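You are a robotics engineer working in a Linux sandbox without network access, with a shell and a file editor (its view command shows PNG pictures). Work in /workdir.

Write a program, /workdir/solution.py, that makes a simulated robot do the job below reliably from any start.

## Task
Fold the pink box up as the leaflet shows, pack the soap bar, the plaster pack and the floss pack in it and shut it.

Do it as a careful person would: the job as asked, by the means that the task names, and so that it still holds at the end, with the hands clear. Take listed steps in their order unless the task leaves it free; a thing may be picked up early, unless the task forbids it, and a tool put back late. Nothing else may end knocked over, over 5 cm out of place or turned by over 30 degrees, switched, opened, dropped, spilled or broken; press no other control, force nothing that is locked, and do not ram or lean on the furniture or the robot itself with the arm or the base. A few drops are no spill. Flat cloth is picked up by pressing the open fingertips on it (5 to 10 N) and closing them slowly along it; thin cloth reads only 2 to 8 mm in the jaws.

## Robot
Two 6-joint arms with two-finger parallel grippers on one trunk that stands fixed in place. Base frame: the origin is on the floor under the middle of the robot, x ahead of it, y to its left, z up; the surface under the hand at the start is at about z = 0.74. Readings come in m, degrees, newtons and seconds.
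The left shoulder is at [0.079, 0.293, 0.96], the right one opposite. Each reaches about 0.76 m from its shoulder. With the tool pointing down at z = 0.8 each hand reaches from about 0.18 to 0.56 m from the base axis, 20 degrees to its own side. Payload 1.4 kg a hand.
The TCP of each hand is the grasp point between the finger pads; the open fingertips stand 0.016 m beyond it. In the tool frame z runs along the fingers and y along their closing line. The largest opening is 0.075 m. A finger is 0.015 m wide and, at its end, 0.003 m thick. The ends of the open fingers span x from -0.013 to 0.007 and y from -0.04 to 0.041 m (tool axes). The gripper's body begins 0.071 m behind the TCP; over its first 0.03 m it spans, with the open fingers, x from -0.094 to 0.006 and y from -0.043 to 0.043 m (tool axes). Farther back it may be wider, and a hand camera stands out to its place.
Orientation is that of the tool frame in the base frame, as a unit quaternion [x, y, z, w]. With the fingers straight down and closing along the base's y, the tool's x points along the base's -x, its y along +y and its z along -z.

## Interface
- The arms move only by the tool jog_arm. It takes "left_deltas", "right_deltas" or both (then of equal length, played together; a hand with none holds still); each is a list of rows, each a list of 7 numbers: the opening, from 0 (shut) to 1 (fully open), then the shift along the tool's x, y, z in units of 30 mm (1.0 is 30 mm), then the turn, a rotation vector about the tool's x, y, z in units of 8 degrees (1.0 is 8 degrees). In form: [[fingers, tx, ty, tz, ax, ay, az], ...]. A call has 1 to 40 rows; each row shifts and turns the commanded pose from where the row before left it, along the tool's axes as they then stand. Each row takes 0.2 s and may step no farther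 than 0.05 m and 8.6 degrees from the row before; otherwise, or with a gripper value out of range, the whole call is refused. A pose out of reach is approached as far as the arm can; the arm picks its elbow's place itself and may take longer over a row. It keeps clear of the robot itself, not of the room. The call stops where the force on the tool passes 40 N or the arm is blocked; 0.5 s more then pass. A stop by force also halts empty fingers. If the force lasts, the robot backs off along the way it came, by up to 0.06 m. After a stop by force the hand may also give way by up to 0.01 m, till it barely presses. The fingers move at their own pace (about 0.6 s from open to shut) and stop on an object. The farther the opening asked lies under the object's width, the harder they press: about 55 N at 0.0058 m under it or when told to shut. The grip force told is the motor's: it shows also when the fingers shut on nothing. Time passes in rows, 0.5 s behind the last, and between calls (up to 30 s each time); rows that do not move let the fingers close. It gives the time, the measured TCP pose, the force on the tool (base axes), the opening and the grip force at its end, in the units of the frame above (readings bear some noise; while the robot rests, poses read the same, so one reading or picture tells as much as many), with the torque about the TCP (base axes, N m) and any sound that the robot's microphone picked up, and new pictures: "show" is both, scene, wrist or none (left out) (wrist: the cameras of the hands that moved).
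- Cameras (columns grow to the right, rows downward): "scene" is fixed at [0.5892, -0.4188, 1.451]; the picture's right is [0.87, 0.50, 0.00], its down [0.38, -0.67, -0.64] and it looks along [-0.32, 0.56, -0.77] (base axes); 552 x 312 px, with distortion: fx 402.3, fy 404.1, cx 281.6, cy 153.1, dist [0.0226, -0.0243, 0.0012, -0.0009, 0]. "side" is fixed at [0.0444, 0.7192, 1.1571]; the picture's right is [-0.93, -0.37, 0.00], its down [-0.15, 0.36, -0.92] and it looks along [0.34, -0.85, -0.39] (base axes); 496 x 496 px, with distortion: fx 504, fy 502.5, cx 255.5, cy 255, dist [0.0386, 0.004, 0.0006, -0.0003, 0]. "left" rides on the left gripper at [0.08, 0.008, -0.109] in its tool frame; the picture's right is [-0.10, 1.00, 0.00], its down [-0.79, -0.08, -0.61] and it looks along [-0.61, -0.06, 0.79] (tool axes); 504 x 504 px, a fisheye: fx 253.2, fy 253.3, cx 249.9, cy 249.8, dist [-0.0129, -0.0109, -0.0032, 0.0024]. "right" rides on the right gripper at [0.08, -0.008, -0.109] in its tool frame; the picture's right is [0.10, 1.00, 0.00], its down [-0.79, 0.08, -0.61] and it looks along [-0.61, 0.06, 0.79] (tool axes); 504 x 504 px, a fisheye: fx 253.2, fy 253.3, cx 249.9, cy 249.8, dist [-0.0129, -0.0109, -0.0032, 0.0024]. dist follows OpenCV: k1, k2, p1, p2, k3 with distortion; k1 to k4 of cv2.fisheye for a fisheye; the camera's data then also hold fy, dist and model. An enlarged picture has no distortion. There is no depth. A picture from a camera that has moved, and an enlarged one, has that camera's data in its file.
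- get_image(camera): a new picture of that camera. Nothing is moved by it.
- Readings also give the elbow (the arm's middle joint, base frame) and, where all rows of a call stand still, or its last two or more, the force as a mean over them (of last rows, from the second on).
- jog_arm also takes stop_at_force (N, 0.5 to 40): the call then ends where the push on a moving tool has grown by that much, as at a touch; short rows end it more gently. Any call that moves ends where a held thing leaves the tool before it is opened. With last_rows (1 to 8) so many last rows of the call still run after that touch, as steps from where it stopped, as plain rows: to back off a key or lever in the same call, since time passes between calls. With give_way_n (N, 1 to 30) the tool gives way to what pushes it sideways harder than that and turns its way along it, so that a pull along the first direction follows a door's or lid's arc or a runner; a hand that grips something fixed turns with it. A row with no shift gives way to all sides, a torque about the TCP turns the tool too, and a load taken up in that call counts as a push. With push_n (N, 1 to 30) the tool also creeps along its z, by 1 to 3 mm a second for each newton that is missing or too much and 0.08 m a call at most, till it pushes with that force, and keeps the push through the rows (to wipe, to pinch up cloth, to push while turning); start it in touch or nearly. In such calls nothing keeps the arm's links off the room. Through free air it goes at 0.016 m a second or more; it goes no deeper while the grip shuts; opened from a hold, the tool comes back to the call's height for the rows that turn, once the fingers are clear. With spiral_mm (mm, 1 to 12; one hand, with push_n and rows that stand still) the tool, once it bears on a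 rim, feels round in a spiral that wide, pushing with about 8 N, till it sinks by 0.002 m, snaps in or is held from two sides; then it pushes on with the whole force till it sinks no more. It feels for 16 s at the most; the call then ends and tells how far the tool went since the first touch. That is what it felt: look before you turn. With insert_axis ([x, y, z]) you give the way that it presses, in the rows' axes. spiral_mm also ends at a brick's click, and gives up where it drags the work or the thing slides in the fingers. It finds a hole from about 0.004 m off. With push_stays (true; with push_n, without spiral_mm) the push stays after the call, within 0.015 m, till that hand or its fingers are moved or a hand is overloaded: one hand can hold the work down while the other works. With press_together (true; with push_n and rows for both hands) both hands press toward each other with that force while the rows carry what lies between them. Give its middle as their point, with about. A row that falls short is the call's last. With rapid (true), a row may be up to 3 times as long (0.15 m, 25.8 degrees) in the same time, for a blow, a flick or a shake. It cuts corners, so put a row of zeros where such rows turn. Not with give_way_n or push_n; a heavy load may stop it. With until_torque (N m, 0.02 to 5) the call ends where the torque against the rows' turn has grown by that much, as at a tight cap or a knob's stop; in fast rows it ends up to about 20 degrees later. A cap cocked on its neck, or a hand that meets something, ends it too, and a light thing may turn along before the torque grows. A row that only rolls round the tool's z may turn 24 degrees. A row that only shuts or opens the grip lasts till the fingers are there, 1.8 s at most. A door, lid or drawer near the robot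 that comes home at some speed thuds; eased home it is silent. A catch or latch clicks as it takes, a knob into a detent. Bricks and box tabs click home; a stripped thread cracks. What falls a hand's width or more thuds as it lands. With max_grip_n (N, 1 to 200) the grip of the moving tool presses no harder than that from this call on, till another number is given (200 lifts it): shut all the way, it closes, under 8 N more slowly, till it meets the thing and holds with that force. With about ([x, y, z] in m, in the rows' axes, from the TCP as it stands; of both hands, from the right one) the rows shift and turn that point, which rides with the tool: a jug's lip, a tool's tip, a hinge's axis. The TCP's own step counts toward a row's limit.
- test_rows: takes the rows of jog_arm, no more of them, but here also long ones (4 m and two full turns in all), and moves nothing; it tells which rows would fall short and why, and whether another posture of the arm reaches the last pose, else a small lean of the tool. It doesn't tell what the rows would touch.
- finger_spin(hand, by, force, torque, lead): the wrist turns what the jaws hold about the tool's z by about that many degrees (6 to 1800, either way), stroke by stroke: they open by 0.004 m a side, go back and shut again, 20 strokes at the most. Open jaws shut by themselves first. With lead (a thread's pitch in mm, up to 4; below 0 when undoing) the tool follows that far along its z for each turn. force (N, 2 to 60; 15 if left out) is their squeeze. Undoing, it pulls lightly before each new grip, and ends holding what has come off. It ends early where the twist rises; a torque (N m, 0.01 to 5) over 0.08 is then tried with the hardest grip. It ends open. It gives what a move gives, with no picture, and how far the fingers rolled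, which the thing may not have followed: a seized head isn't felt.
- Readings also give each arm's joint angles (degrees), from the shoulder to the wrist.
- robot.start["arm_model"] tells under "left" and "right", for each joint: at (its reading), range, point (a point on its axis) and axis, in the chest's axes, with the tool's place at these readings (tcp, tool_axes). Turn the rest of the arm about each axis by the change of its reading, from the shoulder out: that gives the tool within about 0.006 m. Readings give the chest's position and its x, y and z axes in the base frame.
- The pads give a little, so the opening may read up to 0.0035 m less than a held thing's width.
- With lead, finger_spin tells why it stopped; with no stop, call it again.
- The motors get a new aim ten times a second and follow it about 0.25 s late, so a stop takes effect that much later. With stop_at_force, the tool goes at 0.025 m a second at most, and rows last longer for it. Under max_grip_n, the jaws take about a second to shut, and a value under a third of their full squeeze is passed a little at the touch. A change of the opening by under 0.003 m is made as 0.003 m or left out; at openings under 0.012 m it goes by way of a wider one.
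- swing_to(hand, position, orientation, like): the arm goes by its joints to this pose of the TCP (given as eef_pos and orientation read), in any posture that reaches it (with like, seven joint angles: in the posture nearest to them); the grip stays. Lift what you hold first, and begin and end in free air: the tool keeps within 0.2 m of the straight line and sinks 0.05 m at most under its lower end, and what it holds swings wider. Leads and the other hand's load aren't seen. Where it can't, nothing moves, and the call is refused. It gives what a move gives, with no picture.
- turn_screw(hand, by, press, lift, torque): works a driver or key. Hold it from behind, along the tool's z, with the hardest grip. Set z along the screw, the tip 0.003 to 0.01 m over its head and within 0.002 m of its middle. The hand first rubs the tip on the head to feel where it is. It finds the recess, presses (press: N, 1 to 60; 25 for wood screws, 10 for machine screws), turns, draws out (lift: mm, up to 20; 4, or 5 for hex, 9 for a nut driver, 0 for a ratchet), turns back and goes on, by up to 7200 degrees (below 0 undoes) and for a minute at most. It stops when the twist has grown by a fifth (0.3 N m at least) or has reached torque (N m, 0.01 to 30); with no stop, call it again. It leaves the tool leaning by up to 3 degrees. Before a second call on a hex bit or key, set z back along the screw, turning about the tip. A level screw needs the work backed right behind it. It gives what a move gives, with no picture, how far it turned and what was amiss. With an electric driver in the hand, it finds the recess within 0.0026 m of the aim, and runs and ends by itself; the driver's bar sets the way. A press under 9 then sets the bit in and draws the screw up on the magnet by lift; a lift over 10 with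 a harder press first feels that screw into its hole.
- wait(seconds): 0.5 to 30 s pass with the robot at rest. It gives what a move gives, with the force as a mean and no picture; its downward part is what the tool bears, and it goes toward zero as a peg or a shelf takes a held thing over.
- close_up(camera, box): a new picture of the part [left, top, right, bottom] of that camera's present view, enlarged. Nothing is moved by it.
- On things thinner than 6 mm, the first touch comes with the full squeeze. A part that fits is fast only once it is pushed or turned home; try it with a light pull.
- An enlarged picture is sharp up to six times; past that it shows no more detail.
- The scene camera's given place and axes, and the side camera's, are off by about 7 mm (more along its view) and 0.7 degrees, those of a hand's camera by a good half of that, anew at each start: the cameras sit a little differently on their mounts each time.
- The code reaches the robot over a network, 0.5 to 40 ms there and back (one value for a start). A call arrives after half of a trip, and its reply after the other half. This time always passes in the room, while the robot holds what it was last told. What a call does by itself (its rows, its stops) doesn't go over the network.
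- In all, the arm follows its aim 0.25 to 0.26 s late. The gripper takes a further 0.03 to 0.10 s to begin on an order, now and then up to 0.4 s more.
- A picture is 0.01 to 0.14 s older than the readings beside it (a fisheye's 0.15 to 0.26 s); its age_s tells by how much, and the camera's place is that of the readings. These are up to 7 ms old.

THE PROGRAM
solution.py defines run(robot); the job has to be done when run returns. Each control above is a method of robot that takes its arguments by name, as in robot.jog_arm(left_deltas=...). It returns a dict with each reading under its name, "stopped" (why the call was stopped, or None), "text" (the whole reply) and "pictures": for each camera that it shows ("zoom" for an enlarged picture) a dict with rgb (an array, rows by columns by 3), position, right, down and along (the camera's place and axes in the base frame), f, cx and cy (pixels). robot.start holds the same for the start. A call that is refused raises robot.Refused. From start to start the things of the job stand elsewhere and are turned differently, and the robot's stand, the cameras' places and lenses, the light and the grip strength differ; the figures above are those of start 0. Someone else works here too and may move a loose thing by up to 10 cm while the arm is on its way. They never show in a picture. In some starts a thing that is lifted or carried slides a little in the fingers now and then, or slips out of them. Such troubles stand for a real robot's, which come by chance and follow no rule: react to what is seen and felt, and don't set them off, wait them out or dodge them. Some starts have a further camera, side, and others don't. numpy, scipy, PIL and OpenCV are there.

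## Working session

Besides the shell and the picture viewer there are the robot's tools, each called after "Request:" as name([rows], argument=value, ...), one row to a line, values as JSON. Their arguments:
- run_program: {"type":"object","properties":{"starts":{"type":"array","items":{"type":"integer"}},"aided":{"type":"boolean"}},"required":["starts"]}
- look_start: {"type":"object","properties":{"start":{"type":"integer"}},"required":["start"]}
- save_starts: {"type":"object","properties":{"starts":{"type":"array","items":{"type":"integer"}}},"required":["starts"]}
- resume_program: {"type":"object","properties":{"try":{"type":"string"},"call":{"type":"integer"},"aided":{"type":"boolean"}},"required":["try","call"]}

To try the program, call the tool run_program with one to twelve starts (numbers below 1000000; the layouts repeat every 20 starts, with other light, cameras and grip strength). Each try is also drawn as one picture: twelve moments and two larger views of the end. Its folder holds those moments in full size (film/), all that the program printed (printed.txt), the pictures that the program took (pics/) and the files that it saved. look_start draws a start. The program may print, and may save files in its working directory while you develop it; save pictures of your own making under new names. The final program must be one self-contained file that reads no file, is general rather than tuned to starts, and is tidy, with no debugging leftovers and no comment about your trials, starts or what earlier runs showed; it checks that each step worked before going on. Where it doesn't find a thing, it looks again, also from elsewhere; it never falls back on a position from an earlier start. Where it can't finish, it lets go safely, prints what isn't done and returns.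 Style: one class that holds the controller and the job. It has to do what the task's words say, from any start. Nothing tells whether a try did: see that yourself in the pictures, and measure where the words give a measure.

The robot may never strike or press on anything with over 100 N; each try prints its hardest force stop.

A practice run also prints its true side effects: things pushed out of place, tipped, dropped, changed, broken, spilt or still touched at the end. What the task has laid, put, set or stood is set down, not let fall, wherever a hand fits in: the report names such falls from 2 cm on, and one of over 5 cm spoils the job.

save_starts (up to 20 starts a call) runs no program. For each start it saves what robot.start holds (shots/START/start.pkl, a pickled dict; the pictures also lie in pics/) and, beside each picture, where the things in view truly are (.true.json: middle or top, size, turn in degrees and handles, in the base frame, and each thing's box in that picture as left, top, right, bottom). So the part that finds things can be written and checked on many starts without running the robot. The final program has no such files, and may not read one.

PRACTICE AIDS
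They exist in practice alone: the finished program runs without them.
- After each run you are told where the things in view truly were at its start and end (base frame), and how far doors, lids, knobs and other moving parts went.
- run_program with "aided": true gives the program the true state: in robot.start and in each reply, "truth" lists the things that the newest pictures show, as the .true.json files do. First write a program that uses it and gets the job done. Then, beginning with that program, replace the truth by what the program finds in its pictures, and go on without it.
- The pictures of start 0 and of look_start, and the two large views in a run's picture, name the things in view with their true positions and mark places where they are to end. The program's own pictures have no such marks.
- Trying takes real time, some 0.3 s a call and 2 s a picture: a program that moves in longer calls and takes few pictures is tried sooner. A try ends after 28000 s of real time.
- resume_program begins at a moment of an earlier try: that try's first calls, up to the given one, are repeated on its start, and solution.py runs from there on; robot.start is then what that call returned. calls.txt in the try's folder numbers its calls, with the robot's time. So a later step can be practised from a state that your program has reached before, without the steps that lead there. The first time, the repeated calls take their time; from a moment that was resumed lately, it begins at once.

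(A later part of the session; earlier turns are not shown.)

View /workdir/pics/m.png

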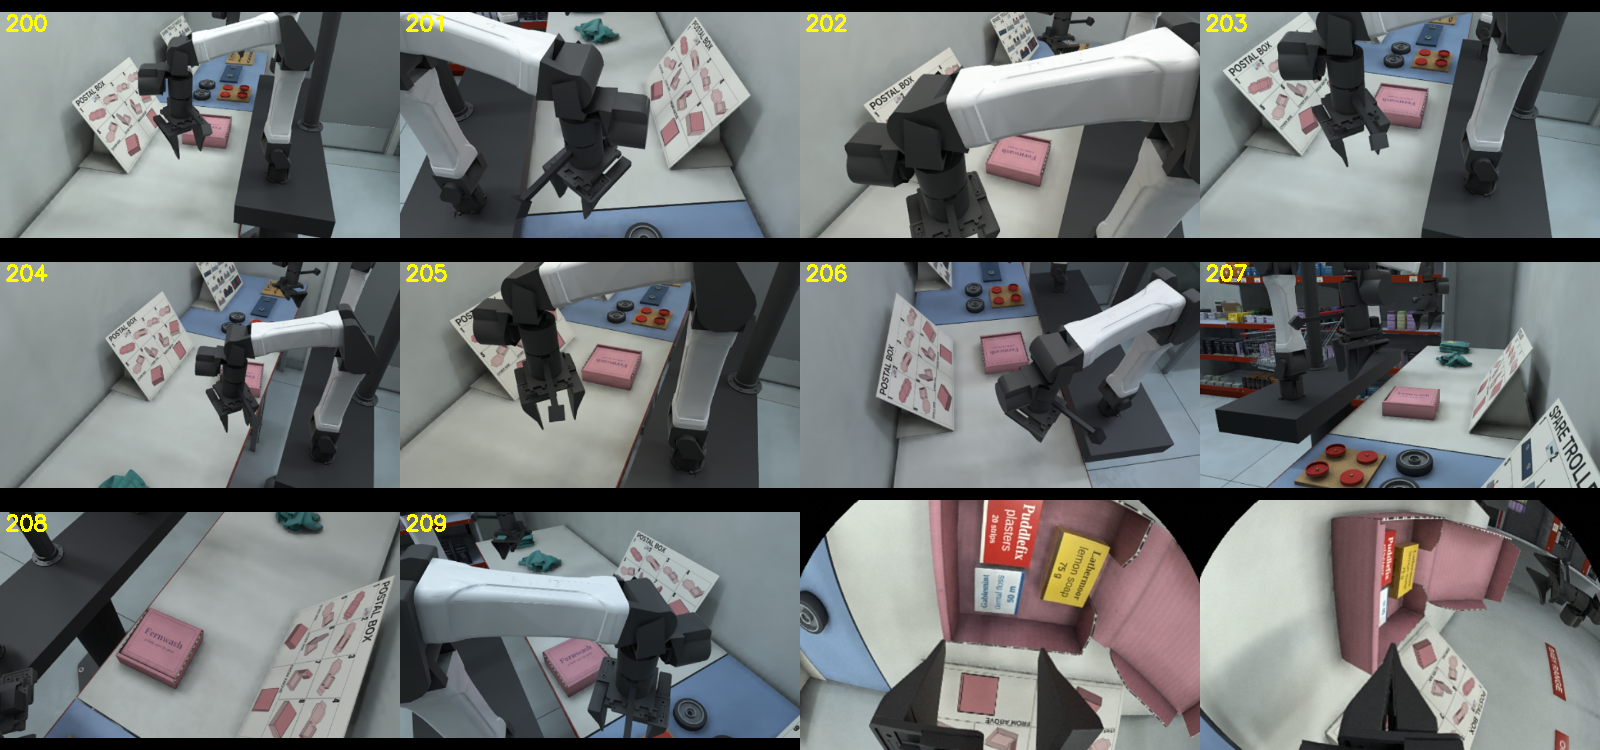

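Request:
run_program(starts=[210,211,212,213,214,215,216,217,218,219])

```text
start 210: the program ran to its end; ended at 1175 s after 727 calls; force stops 2, the hardest at 40 N; side effects: none; picture: runs/099_start210/film.png
truly, at the start (base frame, m): pink box middle [0.356, -0.039, 0.741], turned 28.0 degrees; soap bar middle [0.549, 0.044, 0.75], turned -102.0 degrees; pink box inside top [0.356, -0.038, 0.743], turned 28.0 degrees; plaster pack middle [0.561, -0.1, 0.749], turned -90.0 degrees; floss pack middle [0.492, -0.272, 0.749], turned 1.0 degrees; pink box back wall middle [0.306, 0.054, 0.741], turned to -0.0 degrees (shut 90.0, open 0.0); pink box left back ear middle [0.209, 0.002, 0.741], turned to 0.0 degrees (shut 90.0, open 0.0); pink box lid middle [0.259, 0.144, 0.741], turned to -0.0 degrees (shut 90.0, open 0.0); pink box left lid wing middle [0.168, 0.099, 0.741], turned to 0.0 degrees (shut 90.0, open 0.0); pink box left side middle [0.258, -0.092, 0.741], turned to 0.0 degrees (shut 90.0, open 0.0); pink box left front ear middle [0.309, -0.186, 0.741], turned to -0.0 degrees (shut 90.0, open 0.0); pink box right back ear middle [0.405, 0.106, 0.741], turned to 0.0 degrees (shut 90.0, open 0.0); pink box right lid wing middle [0.346, 0.194, 0.741], turned to 0.0 degrees (shut 90.0, open 0.0); pink box wall top middle [0.419, -0.158, 0.741], turned to -0.0 degrees (shut 90.0, open 0.0); pink box inner wall middle [0.432, -0.182, 0.741], turned to -0.0 degrees (shut 90.0, open 0.0); pink box front wall middle [0.406, -0.133, 0.741], turned to -0.0 degrees (shut 90.0, open 0.0)
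truly, at the end (base frame, m): pink box middle [0.361, -0.037, 0.741], turned 6.0 degrees; soap bar middle [0.349, 0.005, 0.753], turned 7.0 degrees; pink box inside top [0.361, -0.035, 0.743], turned 6.0 degrees; plaster pack middle [0.328, -0.07, 0.752], turned -174.0 degrees; floss pack middle [0.402, -0.06, 0.752], turned 7.0 degrees; thread guard middle [0.287, -0.537, 0.762], turned 0.0 degrees; thread guard middle [0.373, -0.537, 0.756], turned 0.0 degrees; teal t-shirt middle [0.445, 0.513, 0.762], its own corners (two of the hem, then the upper outer ends) [[0.389, 0.467, 0.756], [0.392, 0.499, 0.741], [0.448, 0.484, 0.741], [0.391, 0.616, 0.741]], the middle of its top edge [0.479, 0.528, 0.744], 23% lying open; guard board middle [0.33, -0.58, 0.752], turned -90.0 degrees; thread guard middle [0.287, -0.623, 0.762], turned 0.0 degrees; spare wheel middle [0.49, -0.52, 0.752], turned 0.0 degrees; thread guard middle [0.373, -0.623, 0.756], turned 0.0 degrees; pink box wall top middle [0.37, -0.115, 0.791], turned to 79.1 degrees (shut 90.0, open 0.0); pink box left front ear middle [0.313, -0.121, 0.766], turned to 89.6 degrees (shut 90.0, open 0.0); pink box front wall middle [0.37, -0.118, 0.766], turned to 89.5 degrees (shut 90.0, open 0.0); pink box inner wall middle [0.369, -0.111, 0.768], turned to 99.9 degrees (shut 90.0, open 0.0)
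truly, parts that move: pink box back wall turns from 90 (shut) to 0 (open) degrees: -0 at the start, -1.8 to 90.6 on the way, 87.6 at the end; pink box left back ear turns from 90 (shut) to 0 (open) degrees: 0 at the start, -3.3 to 163.3 on the way, 89.7 at the end; pink box lid turns from 90 (shut) to 0 (open) degrees: -0 at the start, -3 to 94.9 on the way, 94.9 at the end; pink box left lid wing turns from 90 (shut) to 0 (open) degrees: 0 at the start, 0 to 154.9 on the way, 90.1 at the end; pink box left side turns from 90 (shut) to 0 (open) degrees: 0 at the start, 0 to 136.1 on the way, 89.7 at the end; pink box left front ear turns from 90 (shut) to 0 (open) degrees: -0 at the start, -3.3 to 163.9 on the way, 89.6 at the end; pink box right back ear turns from 90 (shut) to 0 (open) degrees: 0 at the start, -2.2 to 162.2 on the way, 89.5 at the end; pink box right lid wing turns from 90 (shut) to 0 (open) degrees: 0 at the start, -0.1 to 156.2 on the way, 91.2 at the end
The box is folded, packed and shut.

start 211: the program ran to its end; ended at 1305 s after 766 calls; force stops 0; side effects: none; picture: runs/099_start211/film.png
truly, at the start (base frame, m): pink box middle [0.471, 0.019, 0.741], turned 14.0 degrees; soap bar middle [0.65, 0.125, 0.75], turned -75.0 degrees; pink box inside top [0.471, 0.021, 0.743], turned 14.0 degrees; plaster pack middle [0.661, -0.05, 0.749], turned -90.0 degrees; floss pack middle [0.617, -0.254, 0.749], turned 51.0 degrees; pink box left back ear middle [0.338, 0.095, 0.741], turned to 0.0 degrees (shut 90.0, open 0.0); pink box left lid wing middle [0.322, 0.199, 0.741], turned to 0.0 degrees (shut 90.0, open 0.0); pink box back wall middle [0.445, 0.122, 0.741], turned to -0.0 degrees (shut 90.0,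 open 0.0); pink box left side middle [0.363, -0.008, 0.741], turned to 0.0 degrees (shut 90.0, open 0.0); pink box lid middle [0.421, 0.22, 0.741], turned to 0.0 degrees (shut 90.0, open 0.0); pink box lid flap middle [0.398, 0.314, 0.741], turned to 0.0 degrees (shut 90.0, open 0.0); pink box left front ear middle [0.389, -0.112, 0.741], turned to -0.0 degrees (shut 90.0, open 0.0); pink box right back ear middle [0.553, 0.148, 0.741], turned to 0.0 degrees (shut 90.0, open 0.0); pink box right lid wing middle [0.518, 0.248, 0.741], turned to 0.0 degrees (shut 90.0, open 0.0); pink box front wall middle [0.497, -0.084, 0.741], turned to -0.0 degrees (shut 90.0, open 0.0); pink box right side middle [0.579, 0.046, 0.741], turned to 0.0 degrees (shut 90.0, open 0.0)
truly, at the end (base frame, m): pink box middle [0.412, -0.042, 0.741], turned 10.0 degrees; soap bar middle [0.401, -0.002, 0.753], turned 10.0 degrees; pink box inside top [0.412, -0.041, 0.743], turned 10.0 degrees; plaster pack middle [0.381, -0.077, 0.752], turned -170.0 degrees; floss pack middle [0.452, -0.063, 0.752], turned 10.0 degrees; thread guard middle [0.387, -0.487, 0.762], turned 0.0 degrees; thread guard middle [0.387, -0.573, 0.762], turned 0.0 degrees; thread guard middle [0.473, -0.487, 0.756], turned 0.0 degrees; guard board middle [0.43, -0.53, 0.752], turned -90.0 degrees; thread guard middle [0.473, -0.573, 0.756], turned 0.0 degrees; pink box left front ear middle [0.369, -0.129, 0.766], turned to 89.6 degrees (shut 90.0, open 0.0); pink box wall top middle [0.425, -0.12, 0.791], turned to 80.8 degrees (shut 90.0, open 0.0); pink box front wall middle [0.426, -0.123, 0.766], turned to 89.5 degrees (shut 90.0, open 0.0); pink box inner wall middle [0.425, -0.116, 0.767], turned to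 98.3 degrees (shut 90.0, open 0.0); pink box lid flap middle [0.424, -0.111, 0.764], turned to 84.9 degrees (shut 90.0, open 0.0); teal t-shirt middle [0.545, 0.563, 0.762], its own corners (two of the hem, then the upper outer ends) [[0.489, 0.517, 0.756], [0.492, 0.549, 0.741], [0.548, 0.534, 0.741], [0.491, 0.666, 0.741]], the middle of its top edge [0.579, 0.578, 0.744], 23% lying open
truly, parts that move: pink box left back ear turns from 90 (shut) to 0 (open) degrees: 0 at the start, -4.7 to 163.7 on the way, 89.8 at the end; pink box left lid wing turns from 90 (shut) to 0 (open) degrees: 0 at the start, 0 to 155.1 on the way, 90.4 at the end; pink box back wall turns from 90 (shut) to 0 (open) degrees: -0 at the start, -1.6 to 90.7 on the way, 87.6 at the end; pink box left side turns from 90 (shut) to 0 (open) degrees: 0 at the start, 0 to 136.8 on the way, 89.7 at the end; pink box lid turns from 90 (shut) to 0 (open) degrees: 0 at the start, -5.7 to 94.9 on the way, 94.9 at the end; pink box lid flap turns from 90 (shut) to 0 (open) degrees: 0 at the start, -12.7 to 107.3 on the way, 84.9 at the end; pink box left front ear turns from 90 (shut) to 0 (open) degrees: -0 at the start, -4.8 to 166.4 on the way, 89.6 at the end; pink box right back ear turns from 90 (shut) to 0 (open) degrees: 0 at the start, -2.1 to 166.4 on the way, 89.6 at the end
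The box is folded, packed and shut.

start 212: the program ran to its end; ended at 1093 s after 692 calls; force stops 0; side effects: none; picture: runs/099_start212/film.png
truly, at the start (base frame, m): pink box middle [0.296, -0.041, 0.741], turned -4.0 degrees; soap bar middle [0.505, 0.155, 0.75], turned -89.0 degrees; pink box inside top [0.296, -0.039, 0.743], turned -4.0 degrees; plaster pack middle [0.479, 0.058, 0.749], turned -95.0 degrees; floss pack middle [0.494, -0.128, 0.749], turned -88.0 degrees; pink box front wall middle [0.289, -0.147, 0.741], turned to -0.0 degrees (shut 90.0, open 0.0); pink box wall top middle [0.287, -0.175, 0.741], turned to -0.0 degrees (shut 90.0, open 0.0); pink box left side middle [0.185, -0.033, 0.741], turned to 0.0 degrees (shut 90.0, open 0.0); pink box left front ear middle [0.178, -0.14, 0.741], turned to -0.0 degrees (shut 90.0, open 0.0); pink box inner wall middle [0.285, -0.202, 0.741], turned to 0.0 degrees (shut 90.0, open 0.0); pink box right side middle [0.407, -0.049, 0.741], turned to 0.0 degrees (shut 90.0, open 0.0); pink box right front ear middle [0.399, -0.156, 0.741], turned to -0.0 degrees (shut 90.0, open 0.0); pink box back wall middle [0.304, 0.065, 0.741], turned to -0.0 degrees (shut 90.0, open 0.0); teal t-shirt middle [0.395, 0.613, 0.762], its own corners (two of the hem, then the upper outer ends) [[0.339, 0.567, 0.756], [0.342, 0.599, 0.741], [0.398, 0.584, 0.741], [0.341, 0.716, 0.741]], the middle of its top edge [0.429, 0.628, 0.744], 23% lying open; pink box left back ear middle [0.193, 0.073, 0.741], turned to 0.0 degrees (shut 90.0, open 0.0); pink box lid flap middle [0.318, 0.262, 0.741], turned to 0.0 degrees (shut 90.0, open 0.0)
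truly, at the end (base frame, m): pink box middle [0.347, -0.048, 0.741], turned 1.0 degrees; soap bar middle [0.34, -0.006, 0.753], turned 1.0 degrees; pink box inside top [0.347, -0.047, 0.743], turned 1.0 degrees; plaster pack middle [0.313, -0.072, 0.752], turned 1.0 degrees; floss pack middle [0.385, -0.077, 0.752], turned -178.0 degrees; thread guard middle [0.323, -0.437, 0.756], turned 0.0 degrees; thread guard middle [0.237, -0.437, 0.762], turned 0.0 degrees; guard board middle [0.28, -0.48, 0.752], turned -90.0 degrees; thread guard middle [0.323, -0.523, 0.756], turned 0.0 degrees; thread guard middle [0.237, -0.523, 0.762], turned 0.0 degrees; spare wheel middle [0.44, -0.42, 0.752], turned 0.0 degrees; spare wheel middle [0.44, -0.545, 0.752], turned 0.0 degrees; teal t-shirt middle [0.395, 0.613, 0.762], its own corners (two of the hem, then the upper outer ends) [[0.339, 0.567, 0.756], [0.342, 0.599, 0.741], [0.398, 0.584, 0.741], [0.341, 0.716, 0.741]], the middle of its top edge [0.429, 0.628, 0.744], 23% lying open; pink box wall top middle [0.349, -0.127, 0.791], turned to 80.5 degrees (shut 90.0, open 0.0); pink box left front ear middle [0.291, -0.128, 0.766], turned to 89.6 degrees (shut 90.0, open 0.0); pink box front wall middle [0.349, -0.13, 0.766], turned to 89.5 degrees (shut 90.0, open 0.0)
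truly, parts that move: pink box front wall turns from 90 (shut) to 0 (open) degrees: -0 at the start, -0.1 to 90.6 on the way, 89.5 at the end; pink box wall top turns from 90 (shut) to 0 (open) degrees: -0 at the start, -0.1 to 81.2 on the way, 80.5 at the end; pink box left side turns from 90 (shut) to 0 (open) degrees: 0 at the start, 0 to 137.5 on the way, 89.7 at the end; pink box left front ear turns from 90 (shut) to 0 (open) degrees: -0 at the start, -6.2 to 164.8 on the way, 89.6 at the end; pink box inner wall turns from 90 (shut) to 0 (open) degrees: 0 at the start, -0.1 to 126 on the way, 98.5 at the end; pink box right side turns from 90 (shut) to 0 (open) degrees: 0 at the start, 0 to 135.7 on the way, 90.2 at the end; pink box right front ear turns from 90 (shut) to 0 (open) degrees: -0 at the start, -2.6 to 163.6 on the way, 89.6 at the end; pink box back wall turns from 90 (shut) to 0 (open) degrees: -0 at the start, -1.6 to 90.7 on the way, 87.6 at the end
The box is folded, packed and shut.

start 213: the program ran to its end; ended at 1273 s after 707 calls; force stops 0; side effects: none; picture: runs/099_start213/film.png
truly, at the start (base frame, m): pink box middle [0.444, -0.187, 0.741], turned 15.0 degrees; soap bar middle [0.65, 0.018, 0.75], turned -101.0 degrees; pink box inside top [0.444, -0.185, 0.743], turned 15.0 degrees; plaster pack middle [0.644, 0.134, 0.749], turned 22.0 degrees; floss pack middle [0.633, -0.109, 0.749], turned -99.0 degrees; pink box left side middle [0.337, -0.217, 0.741], turned to 0.0 degrees (shut 90.0, open 0.0); pink box lid flap middle [0.363, 0.106, 0.741], turned to 0.0 degrees (shut 90.0, open 0.0); pink box left back ear middle [0.309, -0.115, 0.741], turned to 0.0 degrees (shut 90.0, open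 0.0); pink box left lid wing middle [0.291, -0.011, 0.741], turned to 0.0 degrees (shut 90.0, open 0.0); pink box lid middle [0.389, 0.013, 0.741], turned to -0.0 degrees (shut 90.0, open 0.0); pink box back wall middle [0.416, -0.085, 0.741], turned to -0.0 degrees (shut 90.0, open 0.0); pink box left front ear middle [0.366, -0.32, 0.741], turned to -0.0 degrees (shut 90.0, open 0.0); pink box front wall middle [0.472, -0.29, 0.741], turned to -0.0 degrees (shut 90.0, open 0.0); pink box wall top middle [0.48, -0.316, 0.741], turned to -0.0 degrees (shut 90.0, open 0.0); pink box right side middle [0.551, -0.158, 0.741], turned to 0.0 degrees (shut 90.0, open 0.0); pink box right lid wing middle [0.485, 0.043, 0.741], turned to 0.0 degrees (shut 90.0, open 0.0)
truly, at the end (base frame, m): pink box middle [0.415, -0.041, 0.741], turned 13.0 degrees; soap bar middle [0.558, -0.022, 0.75], turned -152.0 degrees; pink box inside top [0.415, -0.04, 0.743], turned 13.0 degrees; plaster pack middle [0.615, 0.246, 0.749], turned 26.0 degrees; floss pack middle [0.631, -0.13, 0.749], turned -65.0 degrees; pink box lid flap middle [0.365, 0.18, 0.909], turned to 1.2 degrees (shut 90.0, open 0.0); thread guard middle [0.387, -0.537, 0.762], turned 0.0 degrees; thread guard middle [0.473, -0.537, 0.756], turned 0.0 degrees; pink box lid middle [0.379, 0.122, 0.833], turned to 11.0 degrees (shut 90.0, open 0.0); guard board middle [0.43, -0.58, 0.752], turned -90.0 degrees; pink box left lid wing middle [0.294, 0.091, 0.846], turned to 67.2 degrees (shut 90.0, open 0.0); thread guard middle [0.387, -0.623, 0.762], turned 0.0 degrees; pink box left front ear middle [0.376, -0.13, 0.767], turned to 89.6 degrees (shut 90.0, open 0.0); pink box right lid wing middle [0.476, 0.146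, 0.836], turned to 0.2 degrees (shut 90.0, open 0.0); pink box wall top middle [0.433, -0.118, 0.791], turned to 79.6 degrees (shut 90.0, open 0.0); teal t-shirt middle [0.545, 0.513, 0.762], its own corners (two of the hem, then the upper outer ends) [[0.489, 0.467, 0.756], [0.492, 0.499, 0.741], [0.548, 0.484, 0.741], [0.491, 0.616, 0.741]], the middle of its top edge [0.579, 0.528, 0.744], 23% lying open
truly, parts that move: pink box left side turns from 90 (shut) to 0 (open) degrees: 0 at the start, 0 to 137.1 on the way, 88.7 at the end; pink box lid flap turns from 90 (shut) to 0 (open) degrees: 0 at the start, 0 to 1.7 on the way, 1.2 at the end; pink box left back ear turns from 90 (shut) to 0 (open) degrees: 0 at the start, -5.3 to 159.9 on the way, 91.3 at the end; pink box left lid wing turns from 90 (shut) to 0 (open) degrees: 0 at the start, 0 to 117.3 on the way, 67.2 at the end; pink box lid turns from 90 (shut) to 0 (open) degrees: -0 at the start, -0.6 to 28.4 on the way, 11 at the end; pink box back wall turns from 90 (shut) to 0 (open) degrees: -0 at the start, -1.6 to 90.7 on the way, 40.3 at the end; pink box left front ear turns from 90 (shut) to 0 (open) degrees: -0 at the start, -5.3 to 164.9 on the way, 89.6 at the end; pink box front wall turns from 90 (shut) to 0 (open) degrees: -0 at the start, -0.1 to 90.8 on the way, 89.5 at the end
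Mishap: the left arm cannot reach [0.326, 0.164, 0.84].
Mishap: the left arm cannot reach [0.326, 0.163, 0.84].
Mishap: the left arm cannot reach [0.326, 0.163, 0.84].
Mishap: the left arm cannot reach [0.325, 0.163, 0.84].
Mishap: the left arm cannot reach [0.325, 0.166, 0.84].
Not done: fold the lid's wings and flap in; pack the things; shut the lid.

start 214: the program ran to its end; ended at 1047 s after 648 calls; force stops 0; side effects: none; picture: runs/099_start214/film.png
truly, at the start (base frame, m): pink box middle [0.302, -0.099, 0.741], turned -3.0 degrees; soap bar middle [0.496, 0.018, 0.75], turned -110.0 degrees; pink box inside top [0.302, -0.097, 0.743], turned -3.0 degrees; plaster pack middle [0.5, -0.128, 0.749], turned -101.0 degrees; floss pack middle [0.496, -0.24, 0.749], turned -105.0 degrees; pink box inner wall middle [0.292, -0.26, 0.741], turned to 0.0 degrees (shut 90.0, open 0.0); pink box wall top middle [0.294, -0.232, 0.741], turned to -0.0 degrees (shut 90.0, open 0.0); pink box front wall middle [0.296, -0.205, 0.741], turned to -0.0 degrees (shut 90.0, open 0.0); pink box back wall middle [0.309, 0.008, 0.741], turned to -0.0 degrees (shut 90.0, open 0.0); pink box lid middle [0.315, 0.108, 0.741], turned to 0.0 degrees (shut 90.0, open 0.0); pink box left back ear middle [0.198, 0.014, 0.741], turned to 0.0 degrees (shut 90.0, open 0.0); pink box left lid wing middle [0.214, 0.118, 0.741], turned to 0.0 degrees (shut 90.0, open 0.0); pink box right front ear middle [0.406, -0.213, 0.741], turned to -0.0 degrees (shut 90.0, open 0.0); pink box left front ear middle [0.185, -0.199, 0.741], turned to -0.0 degrees (shut 90.0, open 0.0); pink box right lid wing middle [0.416, 0.105, 0.741], turned to 0.0 degrees (shut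 90.0, open 0.0); pink box right back ear middle [0.419, 0.0, 0.741], turned to 0.0 degrees (shut 90.0, open 0.0)
truly, at the end (base frame, m): pink box middle [0.343, -0.058, 0.741], turned 3.0 degrees; soap bar middle [0.336, -0.018, 0.753], turned 3.0 degrees; pink box inside top [0.343, -0.057, 0.743], turned 3.0 degrees; plaster pack middle [0.312, -0.087, 0.752], turned -176.0 degrees; floss pack middle [0.379, -0.087, 0.752], turned -176.0 degrees; thread guard middle [0.323, -0.537, 0.756], turned 0.0 degrees; thread guard middle [0.237, -0.537, 0.762], turned 0.0 degrees; teal t-shirt middle [0.395, 0.513, 0.762], its own corners (two of the hem, then the upper outer ends) [[0.339, 0.467, 0.756], [0.342, 0.499, 0.741], [0.398, 0.484, 0.741], [0.341, 0.616, 0.741]], the middle of its top edge [0.429, 0.528, 0.744], 23% lying open; spare wheel middle [0.44, -0.52, 0.752], turned 0.0 degrees; guard board middle [0.28, -0.58, 0.752], turned -90.0 degrees; thread guard middle [0.323, -0.623, 0.756], turned 0.0 degrees; thread guard middle [0.237, -0.623, 0.762], turned 0.0 degrees; pink box wall top middle [0.347, -0.137, 0.791], turned to 83.4 degrees (shut 90.0, open 0.0); pink box left front ear middle [0.29, -0.14, 0.766], turned to 89.6 degrees (shut 90.0, open 0.0); pink box front wall middle [0.347, -0.14, 0.766], turned to 89.5 degrees (shut 90.0, open 0.0); pink box inner wall middle [0.347, -0.133, 0.767], turned to 95.7 degrees (shut 90.0, open 0.0)
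truly, parts that move: pink box inner wall turns from 90 (shut) to 0 (open) degrees: 0 at the start, -0.1 to 127.3 on the way, 95.7 at the end; pink box wall top turns from 90 (shut) to 0 (open) degrees: -0 at the start, -0.3 to 84.9 on the way, 83.4 at the end; pink box front wall turns from 90 (shut) to 0 (open) degrees: -0 at the start, -0.1 to 90.6 on the way, 89.5 at the end; pink box back wall turns from 90 (shut) to 0 (open) degrees: -0 at the start, -1.6 to 90.7 on the way, 87.6 at the end; pink box lid turns from 90 (shut) to 0 (open) degrees: 0 at the start, -6.7 to 94.9 on the way, 94.9 at the end; pink box left back ear turns from 90 (shut) to 0 (open) degrees: 0 at the start, -5.6 to 159.9 on the way, 89.6 at the end; pink box left lid wing turns from 90 (shut) to 0 (open) degrees: 0 at the start, 0 to 154.8 on the way, 90.3 at the end; pink box right front ear turns from 90 (shut) to 0 (open) degrees: -0 at the start, -2.5 to 164.7 on the way, 89.6 at the end
The box is folded, packed and shut.

start 215: the program ran to its end; ended at 1113 s after 670 calls; force stops 0; side effects: none; picture: runs/099_start215/film.png
truly, at the start (base frame, m): pink box middle [0.427, -0.083, 0.741], turned 4.0 degrees; soap bar middle [0.649, 0.071, 0.75], turned -92.0 degrees; pink box inside top [0.427, -0.081, 0.743], turned 4.0 degrees; plaster pack middle [0.625, -0.111, 0.749], turned -117.0 degrees; floss pack middle [0.577, -0.261, 0.749], turned -77.0 degrees; pink box left front ear middle [0.324, -0.197, 0.741], turned to -0.0 degrees (shut 90.0, open 0.0); pink box left back ear middle [0.309, 0.015, 0.741], turned to 0.0 degrees (shut 90.0, open 0.0); pink box left lid wing middle [0.312, 0.12, 0.741], turned to 0.0 degrees (shut 90.0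, open 0.0); pink box front wall middle [0.434, -0.189, 0.741], turned to -0.0 degrees (shut 90.0, open 0.0); pink box wall top middle [0.436, -0.216, 0.741], turned to -0.0 degrees (shut 90.0, open 0.0); pink box left side middle [0.316, -0.09, 0.741], turned to 0.0 degrees (shut 90.0, open 0.0); pink box inner wall middle [0.438, -0.244, 0.741], turned to 0.0 degrees (shut 90.0, open 0.0); pink box back wall middle [0.42, 0.023, 0.741], turned to -0.0 degrees (shut 90.0, open 0.0); pink box lid middle [0.413, 0.124, 0.741], turned to 0.0 degrees (shut 90.0, open 0.0); pink box right front ear middle [0.545, -0.182, 0.741], turned to -0.0 degrees (shut 90.0, open 0.0); pink box lid flap middle [0.406, 0.22, 0.741], turned to 0.0 degrees (shut 90.0, open 0.0)
truly, at the end (base frame, m): pink box middle [0.358, -0.038, 0.741], turned 8.0 degrees; soap bar middle [0.348, 0.004, 0.753], turned 8.0 degrees; pink box inside top [0.358, -0.037, 0.743], turned 8.0 degrees; plaster pack middle [0.327, -0.071, 0.752], turned -171.0 degrees; floss pack middle [0.395, -0.062, 0.752], turned 8.0 degrees; thread guard middle [0.387, -0.537, 0.762], turned 0.0 degrees; thread guard middle [0.473, -0.537, 0.756], turned 0.0 degrees; guard board middle [0.43, -0.58, 0.752], turned -90.0 degrees; thread guard middle [0.387, -0.623, 0.762], turned 0.0 degrees; pink box wall top middle [0.369, -0.116, 0.791], turned to 80.3 degrees (shut 90.0, open 0.0); pink box left front ear middle [0.312, -0.124, 0.766], turned to 89.6 degrees (shut 90.0, open 0.0); pink box front wall middle [0.369, -0.119, 0.766], turned to 89.5 degrees (shut 90.0, open 0.0); pink box inner wall middle [0.368, -0.112, 0.767], turned to 98.7 degrees (shut 90.0, open 0.0); pink box lid flap middle [0.367, -0.108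, 0.764], turned to 84.8 degrees (shut 90.0, open 0.0); thread guard middle [0.473, -0.623, 0.756], turned 0.0 degrees; pink box right front ear middle [0.425, -0.109, 0.765], turned to 89.6 degrees (shut 90.0, open 0.0)
truly, parts that move: pink box left front ear turns from 90 (shut) to 0 (open) degrees: -0 at the start, -5.2 to 167.9 on the way, 89.6 at the end; pink box left back ear turns from 90 (shut) to 0 (open) degrees: 0 at the start, -5.1 to 159.8 on the way, 89.7 at the end; pink box left lid wing turns from 90 (shut) to 0 (open) degrees: 0 at the start, 0 to 154.2 on the way, 89.9 at the end; pink box front wall turns from 90 (shut) to 0 (open) degrees: -0 at the start, -0.1 to 90.8 on the way, 89.5 at the end; pink box wall top turns from 90 (shut) to 0 (open) degrees: -0 at the start, -0.1 to 81 on the way, 80.3 at the end; pink box left side turns from 90 (shut) to 0 (open) degrees: 0 at the start, 0 to 137 on the way, 89.7 at the end; pink box inner wall turns from 90 (shut) to 0 (open) degrees: 0 at the start, -0.2 to 126.4 on the way, 98.7 at the end; pink box back wall turns from 90 (shut) to 0 (open) degrees: -0 at the start, -1.7 to 90.7 on the way, 87.6 at the end
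The box is folded, packed and shut.

start 216: the program ran to its end; ended at 1131 s after 699 calls; force stops 0; side effects: none; picture: runs/099_start216/film.png
truly, at the start (base frame, m): pink box middle [0.351, 0.019, 0.741], turned 18.0 degrees; soap bar middle [0.552, 0.071, 0.75], turned -108.0 degrees; pink box inside top [0.351, 0.021, 0.743], turned 18.0 degrees; plaster pack middle [0.556, -0.09, 0.749], turned -88.0 degrees; floss pack middle [0.468, -0.211, 0.749], turned -110.0 degrees; pink box inner wall middle [0.401, -0.135, 0.741], turned to -0.0 degrees (shut 90.0, open 0.0); pink box wall top middle [0.392, -0.108, 0.741], turned to -0.0 degrees (shut 90.0, open 0.0); pink box front wall middle [0.384, -0.082, 0.741], turned to -0.0 degrees (shut 90.0, open 0.0); pink box left front ear middle [0.278, -0.117, 0.741], turned to -0.0 degrees (shut 90.0, open 0.0); pink box left back ear middle [0.213, 0.086, 0.741], turned to 0.0 degrees (shut 90.0, open 0.0); pink box right front ear middle [0.49, -0.049, 0.741], turned to -0.0 degrees (shut 90.0, open 0.0); pink box back wall middle [0.319, 0.121, 0.741], turned to -0.0 degrees (shut 90.0, open 0.0); pink box left side middle [0.245, -0.015, 0.741], turned to 0.0 degrees (shut 90.0, open 0.0); pink box left lid wing middle [0.191, 0.189, 0.741], turned to 0.0 degrees (shut 90.0, open 0.0); pink box lid middle [0.288, 0.217, 0.741], turned to -0.0 degrees (shut 90.0, open 0.0); pink box right side middle [0.457, 0.053, 0.741], turned to 0.0 degrees (shut 90.0, open 0.0)
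truly, at the end (base frame, m): pink box middle [0.358, -0.044, 0.741], turned 4.0 degrees; soap bar middle [0.353, -0.004, 0.753], turned 6.0 degrees; pink box inside top [0.358, -0.043, 0.743], turned 4.0 degrees; plaster pack middle [0.327, -0.074, 0.752], turned -174.0 degrees; floss pack middle [0.398, -0.069, 0.752], turned -176.0 degrees; thread guard middle [0.287, -0.487, 0.762], turned 0.0 degrees; thread guard middle [0.373, -0.487, 0.756], turned 0.0 degrees; guard board middle [0.33, -0.53, 0.752], turned -90.0 degrees; thread guard middle [0.287, -0.573, 0.762], turned 0.0 degrees; thread guard middle [0.373, -0.573, 0.756], turned 0.0 degrees; spare wheel middle [0.49, -0.47, 0.752], turned 0.0 degrees; teal t-shirt middle [0.445, 0.563, 0.762], its own corners (two of the hem, then the upper outer ends) [[0.389, 0.517, 0.756], [0.392, 0.549, 0.741], [0.448, 0.534, 0.741], [0.391, 0.666, 0.741]], the middle of its top edge [0.479, 0.578, 0.744], 23% lying open; pink box wall top middle [0.364, -0.123, 0.791], turned to 82.1 degrees (shut 90.0, open 0.0); pink box left front ear middle [0.307, -0.127, 0.766], turned to 89.6 degrees (shut 90.0, open 0.0); pink box front wall middle [0.364, -0.126, 0.766], turned to 89.5 degrees (shut 90.0, open 0.0); pink box inner wall middle [0.364, -0.119, 0.767], turned to 97.0 degrees (shut 90.0, open 0.0)
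truly, parts that move: pink box inner wall turns from 90 (shut) to 0 (open) degrees: -0 at the start, -0 to 125.6 on the way, 97 at the end; pink box wall top turns from 90 (shut) to 0 (open) degrees: -0 at the start, -0.2 to 83.6 on the way, 82.1 at the end; pink box front wall turns from 90 (shut) to 0 (open) degrees: -0 at the start, -0.1 to 90.7 on the way, 89.5 at the end; pink box left front ear turns from 90 (shut) to 0 (open) degrees: -0 at the start, -6.2 to 163.2 on the way, 89.6 at the end; pink box left back ear turns from 90 (shut) to 0 (open) degrees: 0 at the start, -6.2 to 158.9 on the way, 89.6 at the end; pink box right front ear turns from 90 (shut) to 0 (open) degrees: -0 at the start, -2.4 to 167.4 on the way, 89.6 at the end; pink box back wall turns from 90 (shut) to 0 (open) degrees: -0 at the start, -1.7 to 90.7 on the way, 87.6 at the end; pink box left side turns from 90 (shut) to 0 (open) degrees: 0 at the start, 0 to 137.5 on the way, 89.7 at the end
The box is folded, packed and shut.

start 217: the program ran to its end; ended at 1191 s after 753 calls; force stops 1, the hardest at 40 N; side effects: none; picture: runs/099_start217/film.png
truly, at the start (base frame, m): pink box middle [0.322, -0.004, 0.741], turned 10.0 degrees; soap bar middle [0.502, 0.074, 0.75], turned -99.0 degrees; pink box inside top [0.322, -0.002, 0.743], turned 10.0 degrees; plaster pack middle [0.51, -0.026, 0.749], turned -94.0 degrees; floss pack middle [0.47, -0.231, 0.749], turned -68.0 degrees; pink box wall top middle [0.345, -0.136, 0.741], turned to -0.0 degrees (shut 90.0, open 0.0); pink box front wall middle [0.34, -0.109, 0.741], turned to -0.0 degrees (shut 90.0, open 0.0); pink box inner wall middle [0.349, -0.163, 0.741], turned to 0.0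 degrees (shut 90.0, open 0.0); pink box left front ear middle [0.231, -0.129, 0.741], turned to -0.0 degrees (shut 90.0, open 0.0); pink box back wall middle [0.304, 0.101, 0.741], turned to -0.0 degrees (shut 90.0, open 0.0); pink box right front ear middle [0.45, -0.091, 0.741], turned to -0.0 degrees (shut 90.0, open 0.0); pink box left side middle [0.212, -0.023, 0.741], turned to 0.0 degrees (shut 90.0, open 0.0); pink box lid middle [0.287, 0.2, 0.741], turned to 0.0 degrees (shut 90.0, open 0.0); pink box right back ear middle [0.413, 0.119, 0.741], turned to 0.0 degrees (shut 90.0, open 0.0); pink box right lid wing middle [0.386, 0.221, 0.741], turned to 0.0 degrees (shut 90.0, open 0.0); pink box left back ear middle [0.195, 0.081, 0.741], turned to 0.0 degrees (shut 90.0, open 0.0)
truly, at the end (base frame, m): pink box middle [0.351, -0.042, 0.741], turned 5.0 degrees; soap bar middle [0.343, 0.001, 0.753], turned 5.0 degrees; pink box inside top [0.351, -0.04, 0.743], turned 5.0 degrees; plaster pack middle [0.318, -0.074, 0.752], turned -175.0 degrees; floss pack middle [0.386, -0.069, 0.752], turned 5.0 degrees; thread guard middle [0.323, -0.487, 0.756], turned 0.0 degrees; thread guard middle [0.237, -0.487, 0.762], turned 0.0 degrees; guard board middle [0.28, -0.53, 0.752], turned -90.0 degrees; spare wheel middle [0.44, -0.47, 0.752], turned 0.0 degrees; thread guard middle [0.323, -0.573, 0.756], turned 0.0 degrees; thread guard middle [0.237, -0.573, 0.762], turned 0.0 degrees; teal t-shirt middle [0.395, 0.563, 0.762], its own corners (two of the hem, then the upper outer ends) [[0.339, 0.517, 0.756], [0.342, 0.549, 0.741], [0.398, 0.534, 0.741], [0.341, 0.666, 0.741]], the middle of its top edge [0.429, 0.578, 0.744], 23% lying open; pink box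 wall top middle [0.358, -0.12, 0.791], turned to 80.0 degrees (shut 90.0, open 0.0); pink box left front ear middle [0.3, -0.125, 0.766], turned to 89.6 degrees (shut 90.0, open 0.0); spare wheel middle [0.44, -0.595, 0.752], turned 0.0 degrees; pink box front wall middle [0.358, -0.124, 0.766], turned to 89.5 degrees (shut 90.0, open 0.0)
truly, parts that move: pink box wall top turns from 90 (shut) to 0 (open) degrees: -0 at the start, -1.1 to 80.8 on the way, 80 at the end; pink box front wall turns from 90 (shut) to 0 (open) degrees: -0 at the start, -0.2 to 90.7 on the way, 89.5 at the end; pink box inner wall turns from 90 (shut) to 0 (open) degrees: 0 at the start, 0 to 125 on the way, 99 at the end; pink box left front ear turns from 90 (shut) to 0 (open) degrees: -0 at the start, -4.2 to 163.6 on the way, 89.6 at the end; pink box back wall turns from 90 (shut) to 0 (open) degrees: -0 at the start, -1.6 to 90.7 on the way, 87.6 at the end; pink box right front ear turns from 90 (shut) to 0 (open) degrees: -0 at the start, -2.7 to 167.7 on the way, 89.6 at the end; pink box left side turns from 90 (shut) to 0 (open) degrees: 0 at the start, 0 to 136.6 on the way, 89.7 at the end; pink box lid turns from 90 (shut) to 0 (open) degrees: 0 at the start, -6.6 to 94.9 on the way, 94.9 at the end
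The box is folded, packed and shut.

start 218: the program ran to its end; ended at 1063 s after 670 calls; force stops 0; side effects: none; picture: runs/099_start218/film.png
truly, at the start (base frame, m): pink box middle [0.352, 0.038, 0.741], turned 6.0 degrees; soap bar middle [0.553, 0.132, 0.75], turned -90.0 degrees; pink box inside top [0.352, 0.039, 0.743], turned 6.0 degrees; plaster pack middle [0.556, 0.004, 0.749], turned -99.0 degrees; floss pack middle [0.537, -0.106, 0.749], turned -109.0 degrees; pink box back wall middle [0.341, 0.143, 0.741], turned to -0.0 degrees (shut 90.0, open 0.0); pink box inner wall middle [0.368, -0.123, 0.741], turned to 0.0 degrees (shut 90.0, open 0.0); pink box wall top middle [0.366, -0.096, 0.741], turned to -0.0 degrees (shut 90.0, open 0.0); pink box left back ear middle [0.23, 0.131, 0.741], turned to 0.0 degrees (shut 90.0, open 0.0); pink box left front ear middle [0.252, -0.081, 0.741], turned to -0.0 degrees (shut 90.0, open 0.0); pink box front wall middle [0.363, -0.068, 0.741], turned to -0.0 degrees (shut 90.0, open 0.0); pink box lid middle [0.33, 0.244, 0.741], turned to 0.0 degrees (shut 90.0, open 0.0); pink box left side middle [0.241, 0.026, 0.741], turned to 0.0 degrees (shut 90.0, open 0.0); pink box left lid wing middle [0.23, 0.237, 0.741], turned to 0.0 degrees (shut 90.0, open 0.0); pink box right back ear middle [0.451, 0.154, 0.741], turned to 0.0 degrees (shut 90.0, open 0.0); pink box right side middle [0.462, 0.049, 0.741], turned to 0.0 degrees (shut 90.0, open 0.0)
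truly, at the end (base frame, m): pink box middle [0.365, -0.046, 0.741], turned 4.0 degrees; soap bar middle [0.357, -0.006, 0.753], turned 4.0 degrees; pink box inside top [0.365, -0.045, 0.743], turned 4.0 degrees; plaster pack middle [0.331, -0.072, 0.752], turned 4.0 degrees; floss pack middle [0.402, -0.073, 0.752], turned -175.0 degrees; thread guard middle [0.287, -0.437, 0.762], turned 0.0 degrees; thread guard middle [0.373, -0.437, 0.756], turned 0.0 degrees; guard board middle [0.33, -0.48, 0.752], turned -90.0 degrees; thread guard middle [0.287, -0.523, 0.762], turned 0.0 degrees; thread guard middle [0.373, -0.523, 0.756], turned 0.0 degrees; spare wheel middle [0.49, -0.42, 0.752], turned 0.0 degrees; pink box wall top middle [0.371, -0.125, 0.791], turned to 79.0 degrees (shut 90.0, open 0.0); spare wheel middle [0.49, -0.545, 0.752], turned 0.0 degrees; pink box left front ear middle [0.314, -0.129, 0.766], turned to 89.6 degrees (shut 90.0, open 0.0); pink box front wall middle [0.371, -0.128, 0.766], turned to 89.5 degrees (shut 90.0, open 0.0); teal t-shirt middle [0.445, 0.613, 0.762], its own corners (two of the hem, then the upper outer ends) [[0.389, 0.567, 0.756], [0.392, 0.599, 0.741], [0.448, 0.584, 0.741], [0.391, 0.716, 0.741]], the middle of its top edge [0.479, 0.628, 0.744], 23% lying open
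truly, parts that move: pink box back wall turns from 90 (shut) to 0 (open) degrees: -0 at the start, -1.7 to 90.7 on the way, 87.7 at the end; pink box inner wall turns from 90 (shut) to 0 (open) degrees: 0 at the start, -0.1 to 126 on the way, 100 at the end; pink box wall top turns from 90 (shut) to 0 (open) degrees: -0 at the start, -0.5 to 79.9 on the way, 79 at the end; pink box left back ear turns from 90 (shut) to 0 (open) degrees: 0 at the start, -4.8 to 163.4 on the way, 90.6 at the end; pink box left front ear turns from 90 (shut) to 0 (open) degrees: -0 at the start, -4.8 to 164.9 on the way, 89.6 at the end; pink box front wall turns from 90 (shut) to 0 (open) degrees: -0 at the start, -0.1 to 90.7 on the way, 89.5 at the end; pink box lid turns from 90 (shut) to 0 (open) degrees: 0 at the start, -7.7 to 94.8 on the way, 94.8 at the end; pink box left side turns from 90 (shut) to 0 (open) degrees: 0 at the start, 0 to 136.9 on the way, 89.7 at the end
The box is folded, packed and shut.

start 219: the program ran to its end; ended at 1006 s after 615 calls; force stops 0; side effects: none; picture: runs/099_start219/film.png
truly, at the start (base frame, m): pink box middle [0.319, 0.059, 0.741], turned 11.0 degrees; soap bar middle [0.499, 0.205, 0.75], turned 111.0 degrees; pink box inside top [0.319, 0.061, 0.743], turned 11.0 degrees; plaster pack middle [0.512, 0.072, 0.749], turned -91.0 degrees; floss pack middle [0.508, -0.044, 0.749], turned -74.0 degrees; pink box inner wall middle [0.349, -0.1, 0.741], turned to 0.0 degrees (shut 90.0, open 0.0); pink box wall top middle [0.344, -0.073, 0.741], turned to -0.0 degrees (shut 90.0, open 0.0); pink box back wall middle [0.299, 0.164, 0.741], turned to -0.0 degrees (shut 90.0, open 0.0); pink box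 front wall middle [0.339, -0.045, 0.741], turned to -0.0 degrees (shut 90.0, open 0.0); pink box right back ear middle [0.408, 0.184, 0.741], turned to 0.0 degrees (shut 90.0, open 0.0); pink box lid middle [0.28, 0.263, 0.741], turned to 0.0 degrees (shut 90.0, open 0.0); pink box right lid wing middle [0.378, 0.285, 0.741], turned to 0.0 degrees (shut 90.0, open 0.0); pink box left front ear middle [0.23, -0.067, 0.741], turned to -0.0 degrees (shut 90.0, open 0.0); pink box right side middle [0.428, 0.08, 0.741], turned to 0.0 degrees (shut 90.0, open 0.0); pink box right front ear middle [0.448, -0.025, 0.741], turned to -0.0 degrees (shut 90.0, open 0.0); pink box left back ear middle [0.19, 0.142, 0.741], turned to 0.0 degrees (shut 90.0, open 0.0)
truly, at the end (base frame, m): pink box middle [0.357, -0.022, 0.741], turned 6.0 degrees; soap bar middle [0.505, 0.203, 0.75], turned 106.0 degrees; pink box inside top [0.356, -0.02, 0.743], turned 6.0 degrees; plaster pack middle [0.512, 0.072, 0.749], turned -91.0 degrees; floss pack middle [0.508, -0.044, 0.749], turned -74.0 degrees; pink box lid flap middle [0.332, 0.203, 0.909], turned to 1.2 degrees (shut 90.0, open 0.0); thread guard middle [0.323, -0.387, 0.756], turned 0.0 degrees; thread guard middle [0.237, -0.387, 0.762], turned 0.0 degrees; guard board middle [0.28, -0.43, 0.752], turned -90.0 degrees; thread guard middle [0.323, -0.473, 0.756], turned 0.0 degrees; thread guard middle [0.237, -0.473, 0.762], turned 0.0 degrees; spare wheel middle [0.44, -0.37, 0.752], turned 0.0 degrees; spare wheel middle [0.44, -0.495, 0.752], turned 0.0 degrees; pink box lid middle [0.339, 0.144, 0.833], turned to 11.9 degrees (shut 90.0, open 0.0); pink box left lid wing middle [0.251, 0.123, 0.846], turned to 67.8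 degrees (shut 90.0, open 0.0); pink box right lid wing middle [0.439, 0.157, 0.836], turned to 0.3 degrees (shut 90.0, open 0.0)
truly, parts that move: pink box inner wall turns from 90 (shut) to 0 (open) degrees: 0 at the start, -0.1 to 127.1 on the way, 99.4 at the end; pink box wall top turns from 90 (shut) to 0 (open) degrees: -0 at the start, -0 to 81.3 on the way, 79.6 at the end; pink box back wall turns from 90 (shut) to 0 (open) degrees: -0 at the start, -1.8 to 90.8 on the way, 39.8 at the end; pink box front wall turns from 90 (shut) to 0 (open) degrees: -0 at the start, -0.1 to 90.8 on the way, 89.5 at the end; pink box right back ear turns from 90 (shut) to 0 (open) degrees: 0 at the start, -3.1 to 164 on the way, 93.7 at the end; pink box lid turns from 90 (shut) to 0 (open) degrees: 0 at the start, -0.6 to 29.8 on the way, 11.9 at the end; pink box right lid wing turns from 90 (shut) to 0 (open) degrees: 0 at the start, 0 to 0.3 on the way, 0.3 at the end; pink box left front ear turns from 90 (shut) to 0 (open) degrees: -0 at the start, -5 to 165.6 on the way, 89.6 at the end
Mishap: the left arm cannot reach [0.282, 0.195, 0.838].
Mishap: the left arm cannot reach [0.284, 0.196, 0.838].
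Mishap: the left arm cannot reach [0.284, 0.197, 0.838].
Mishap: the left arm cannot reach [0.284, 0.197, 0.838].
Mishap: the left arm cannot reach [0.285, 0.197, 0.839].
Not done: fold the lid's wings and flap in; pack the things; shut the lid.
```

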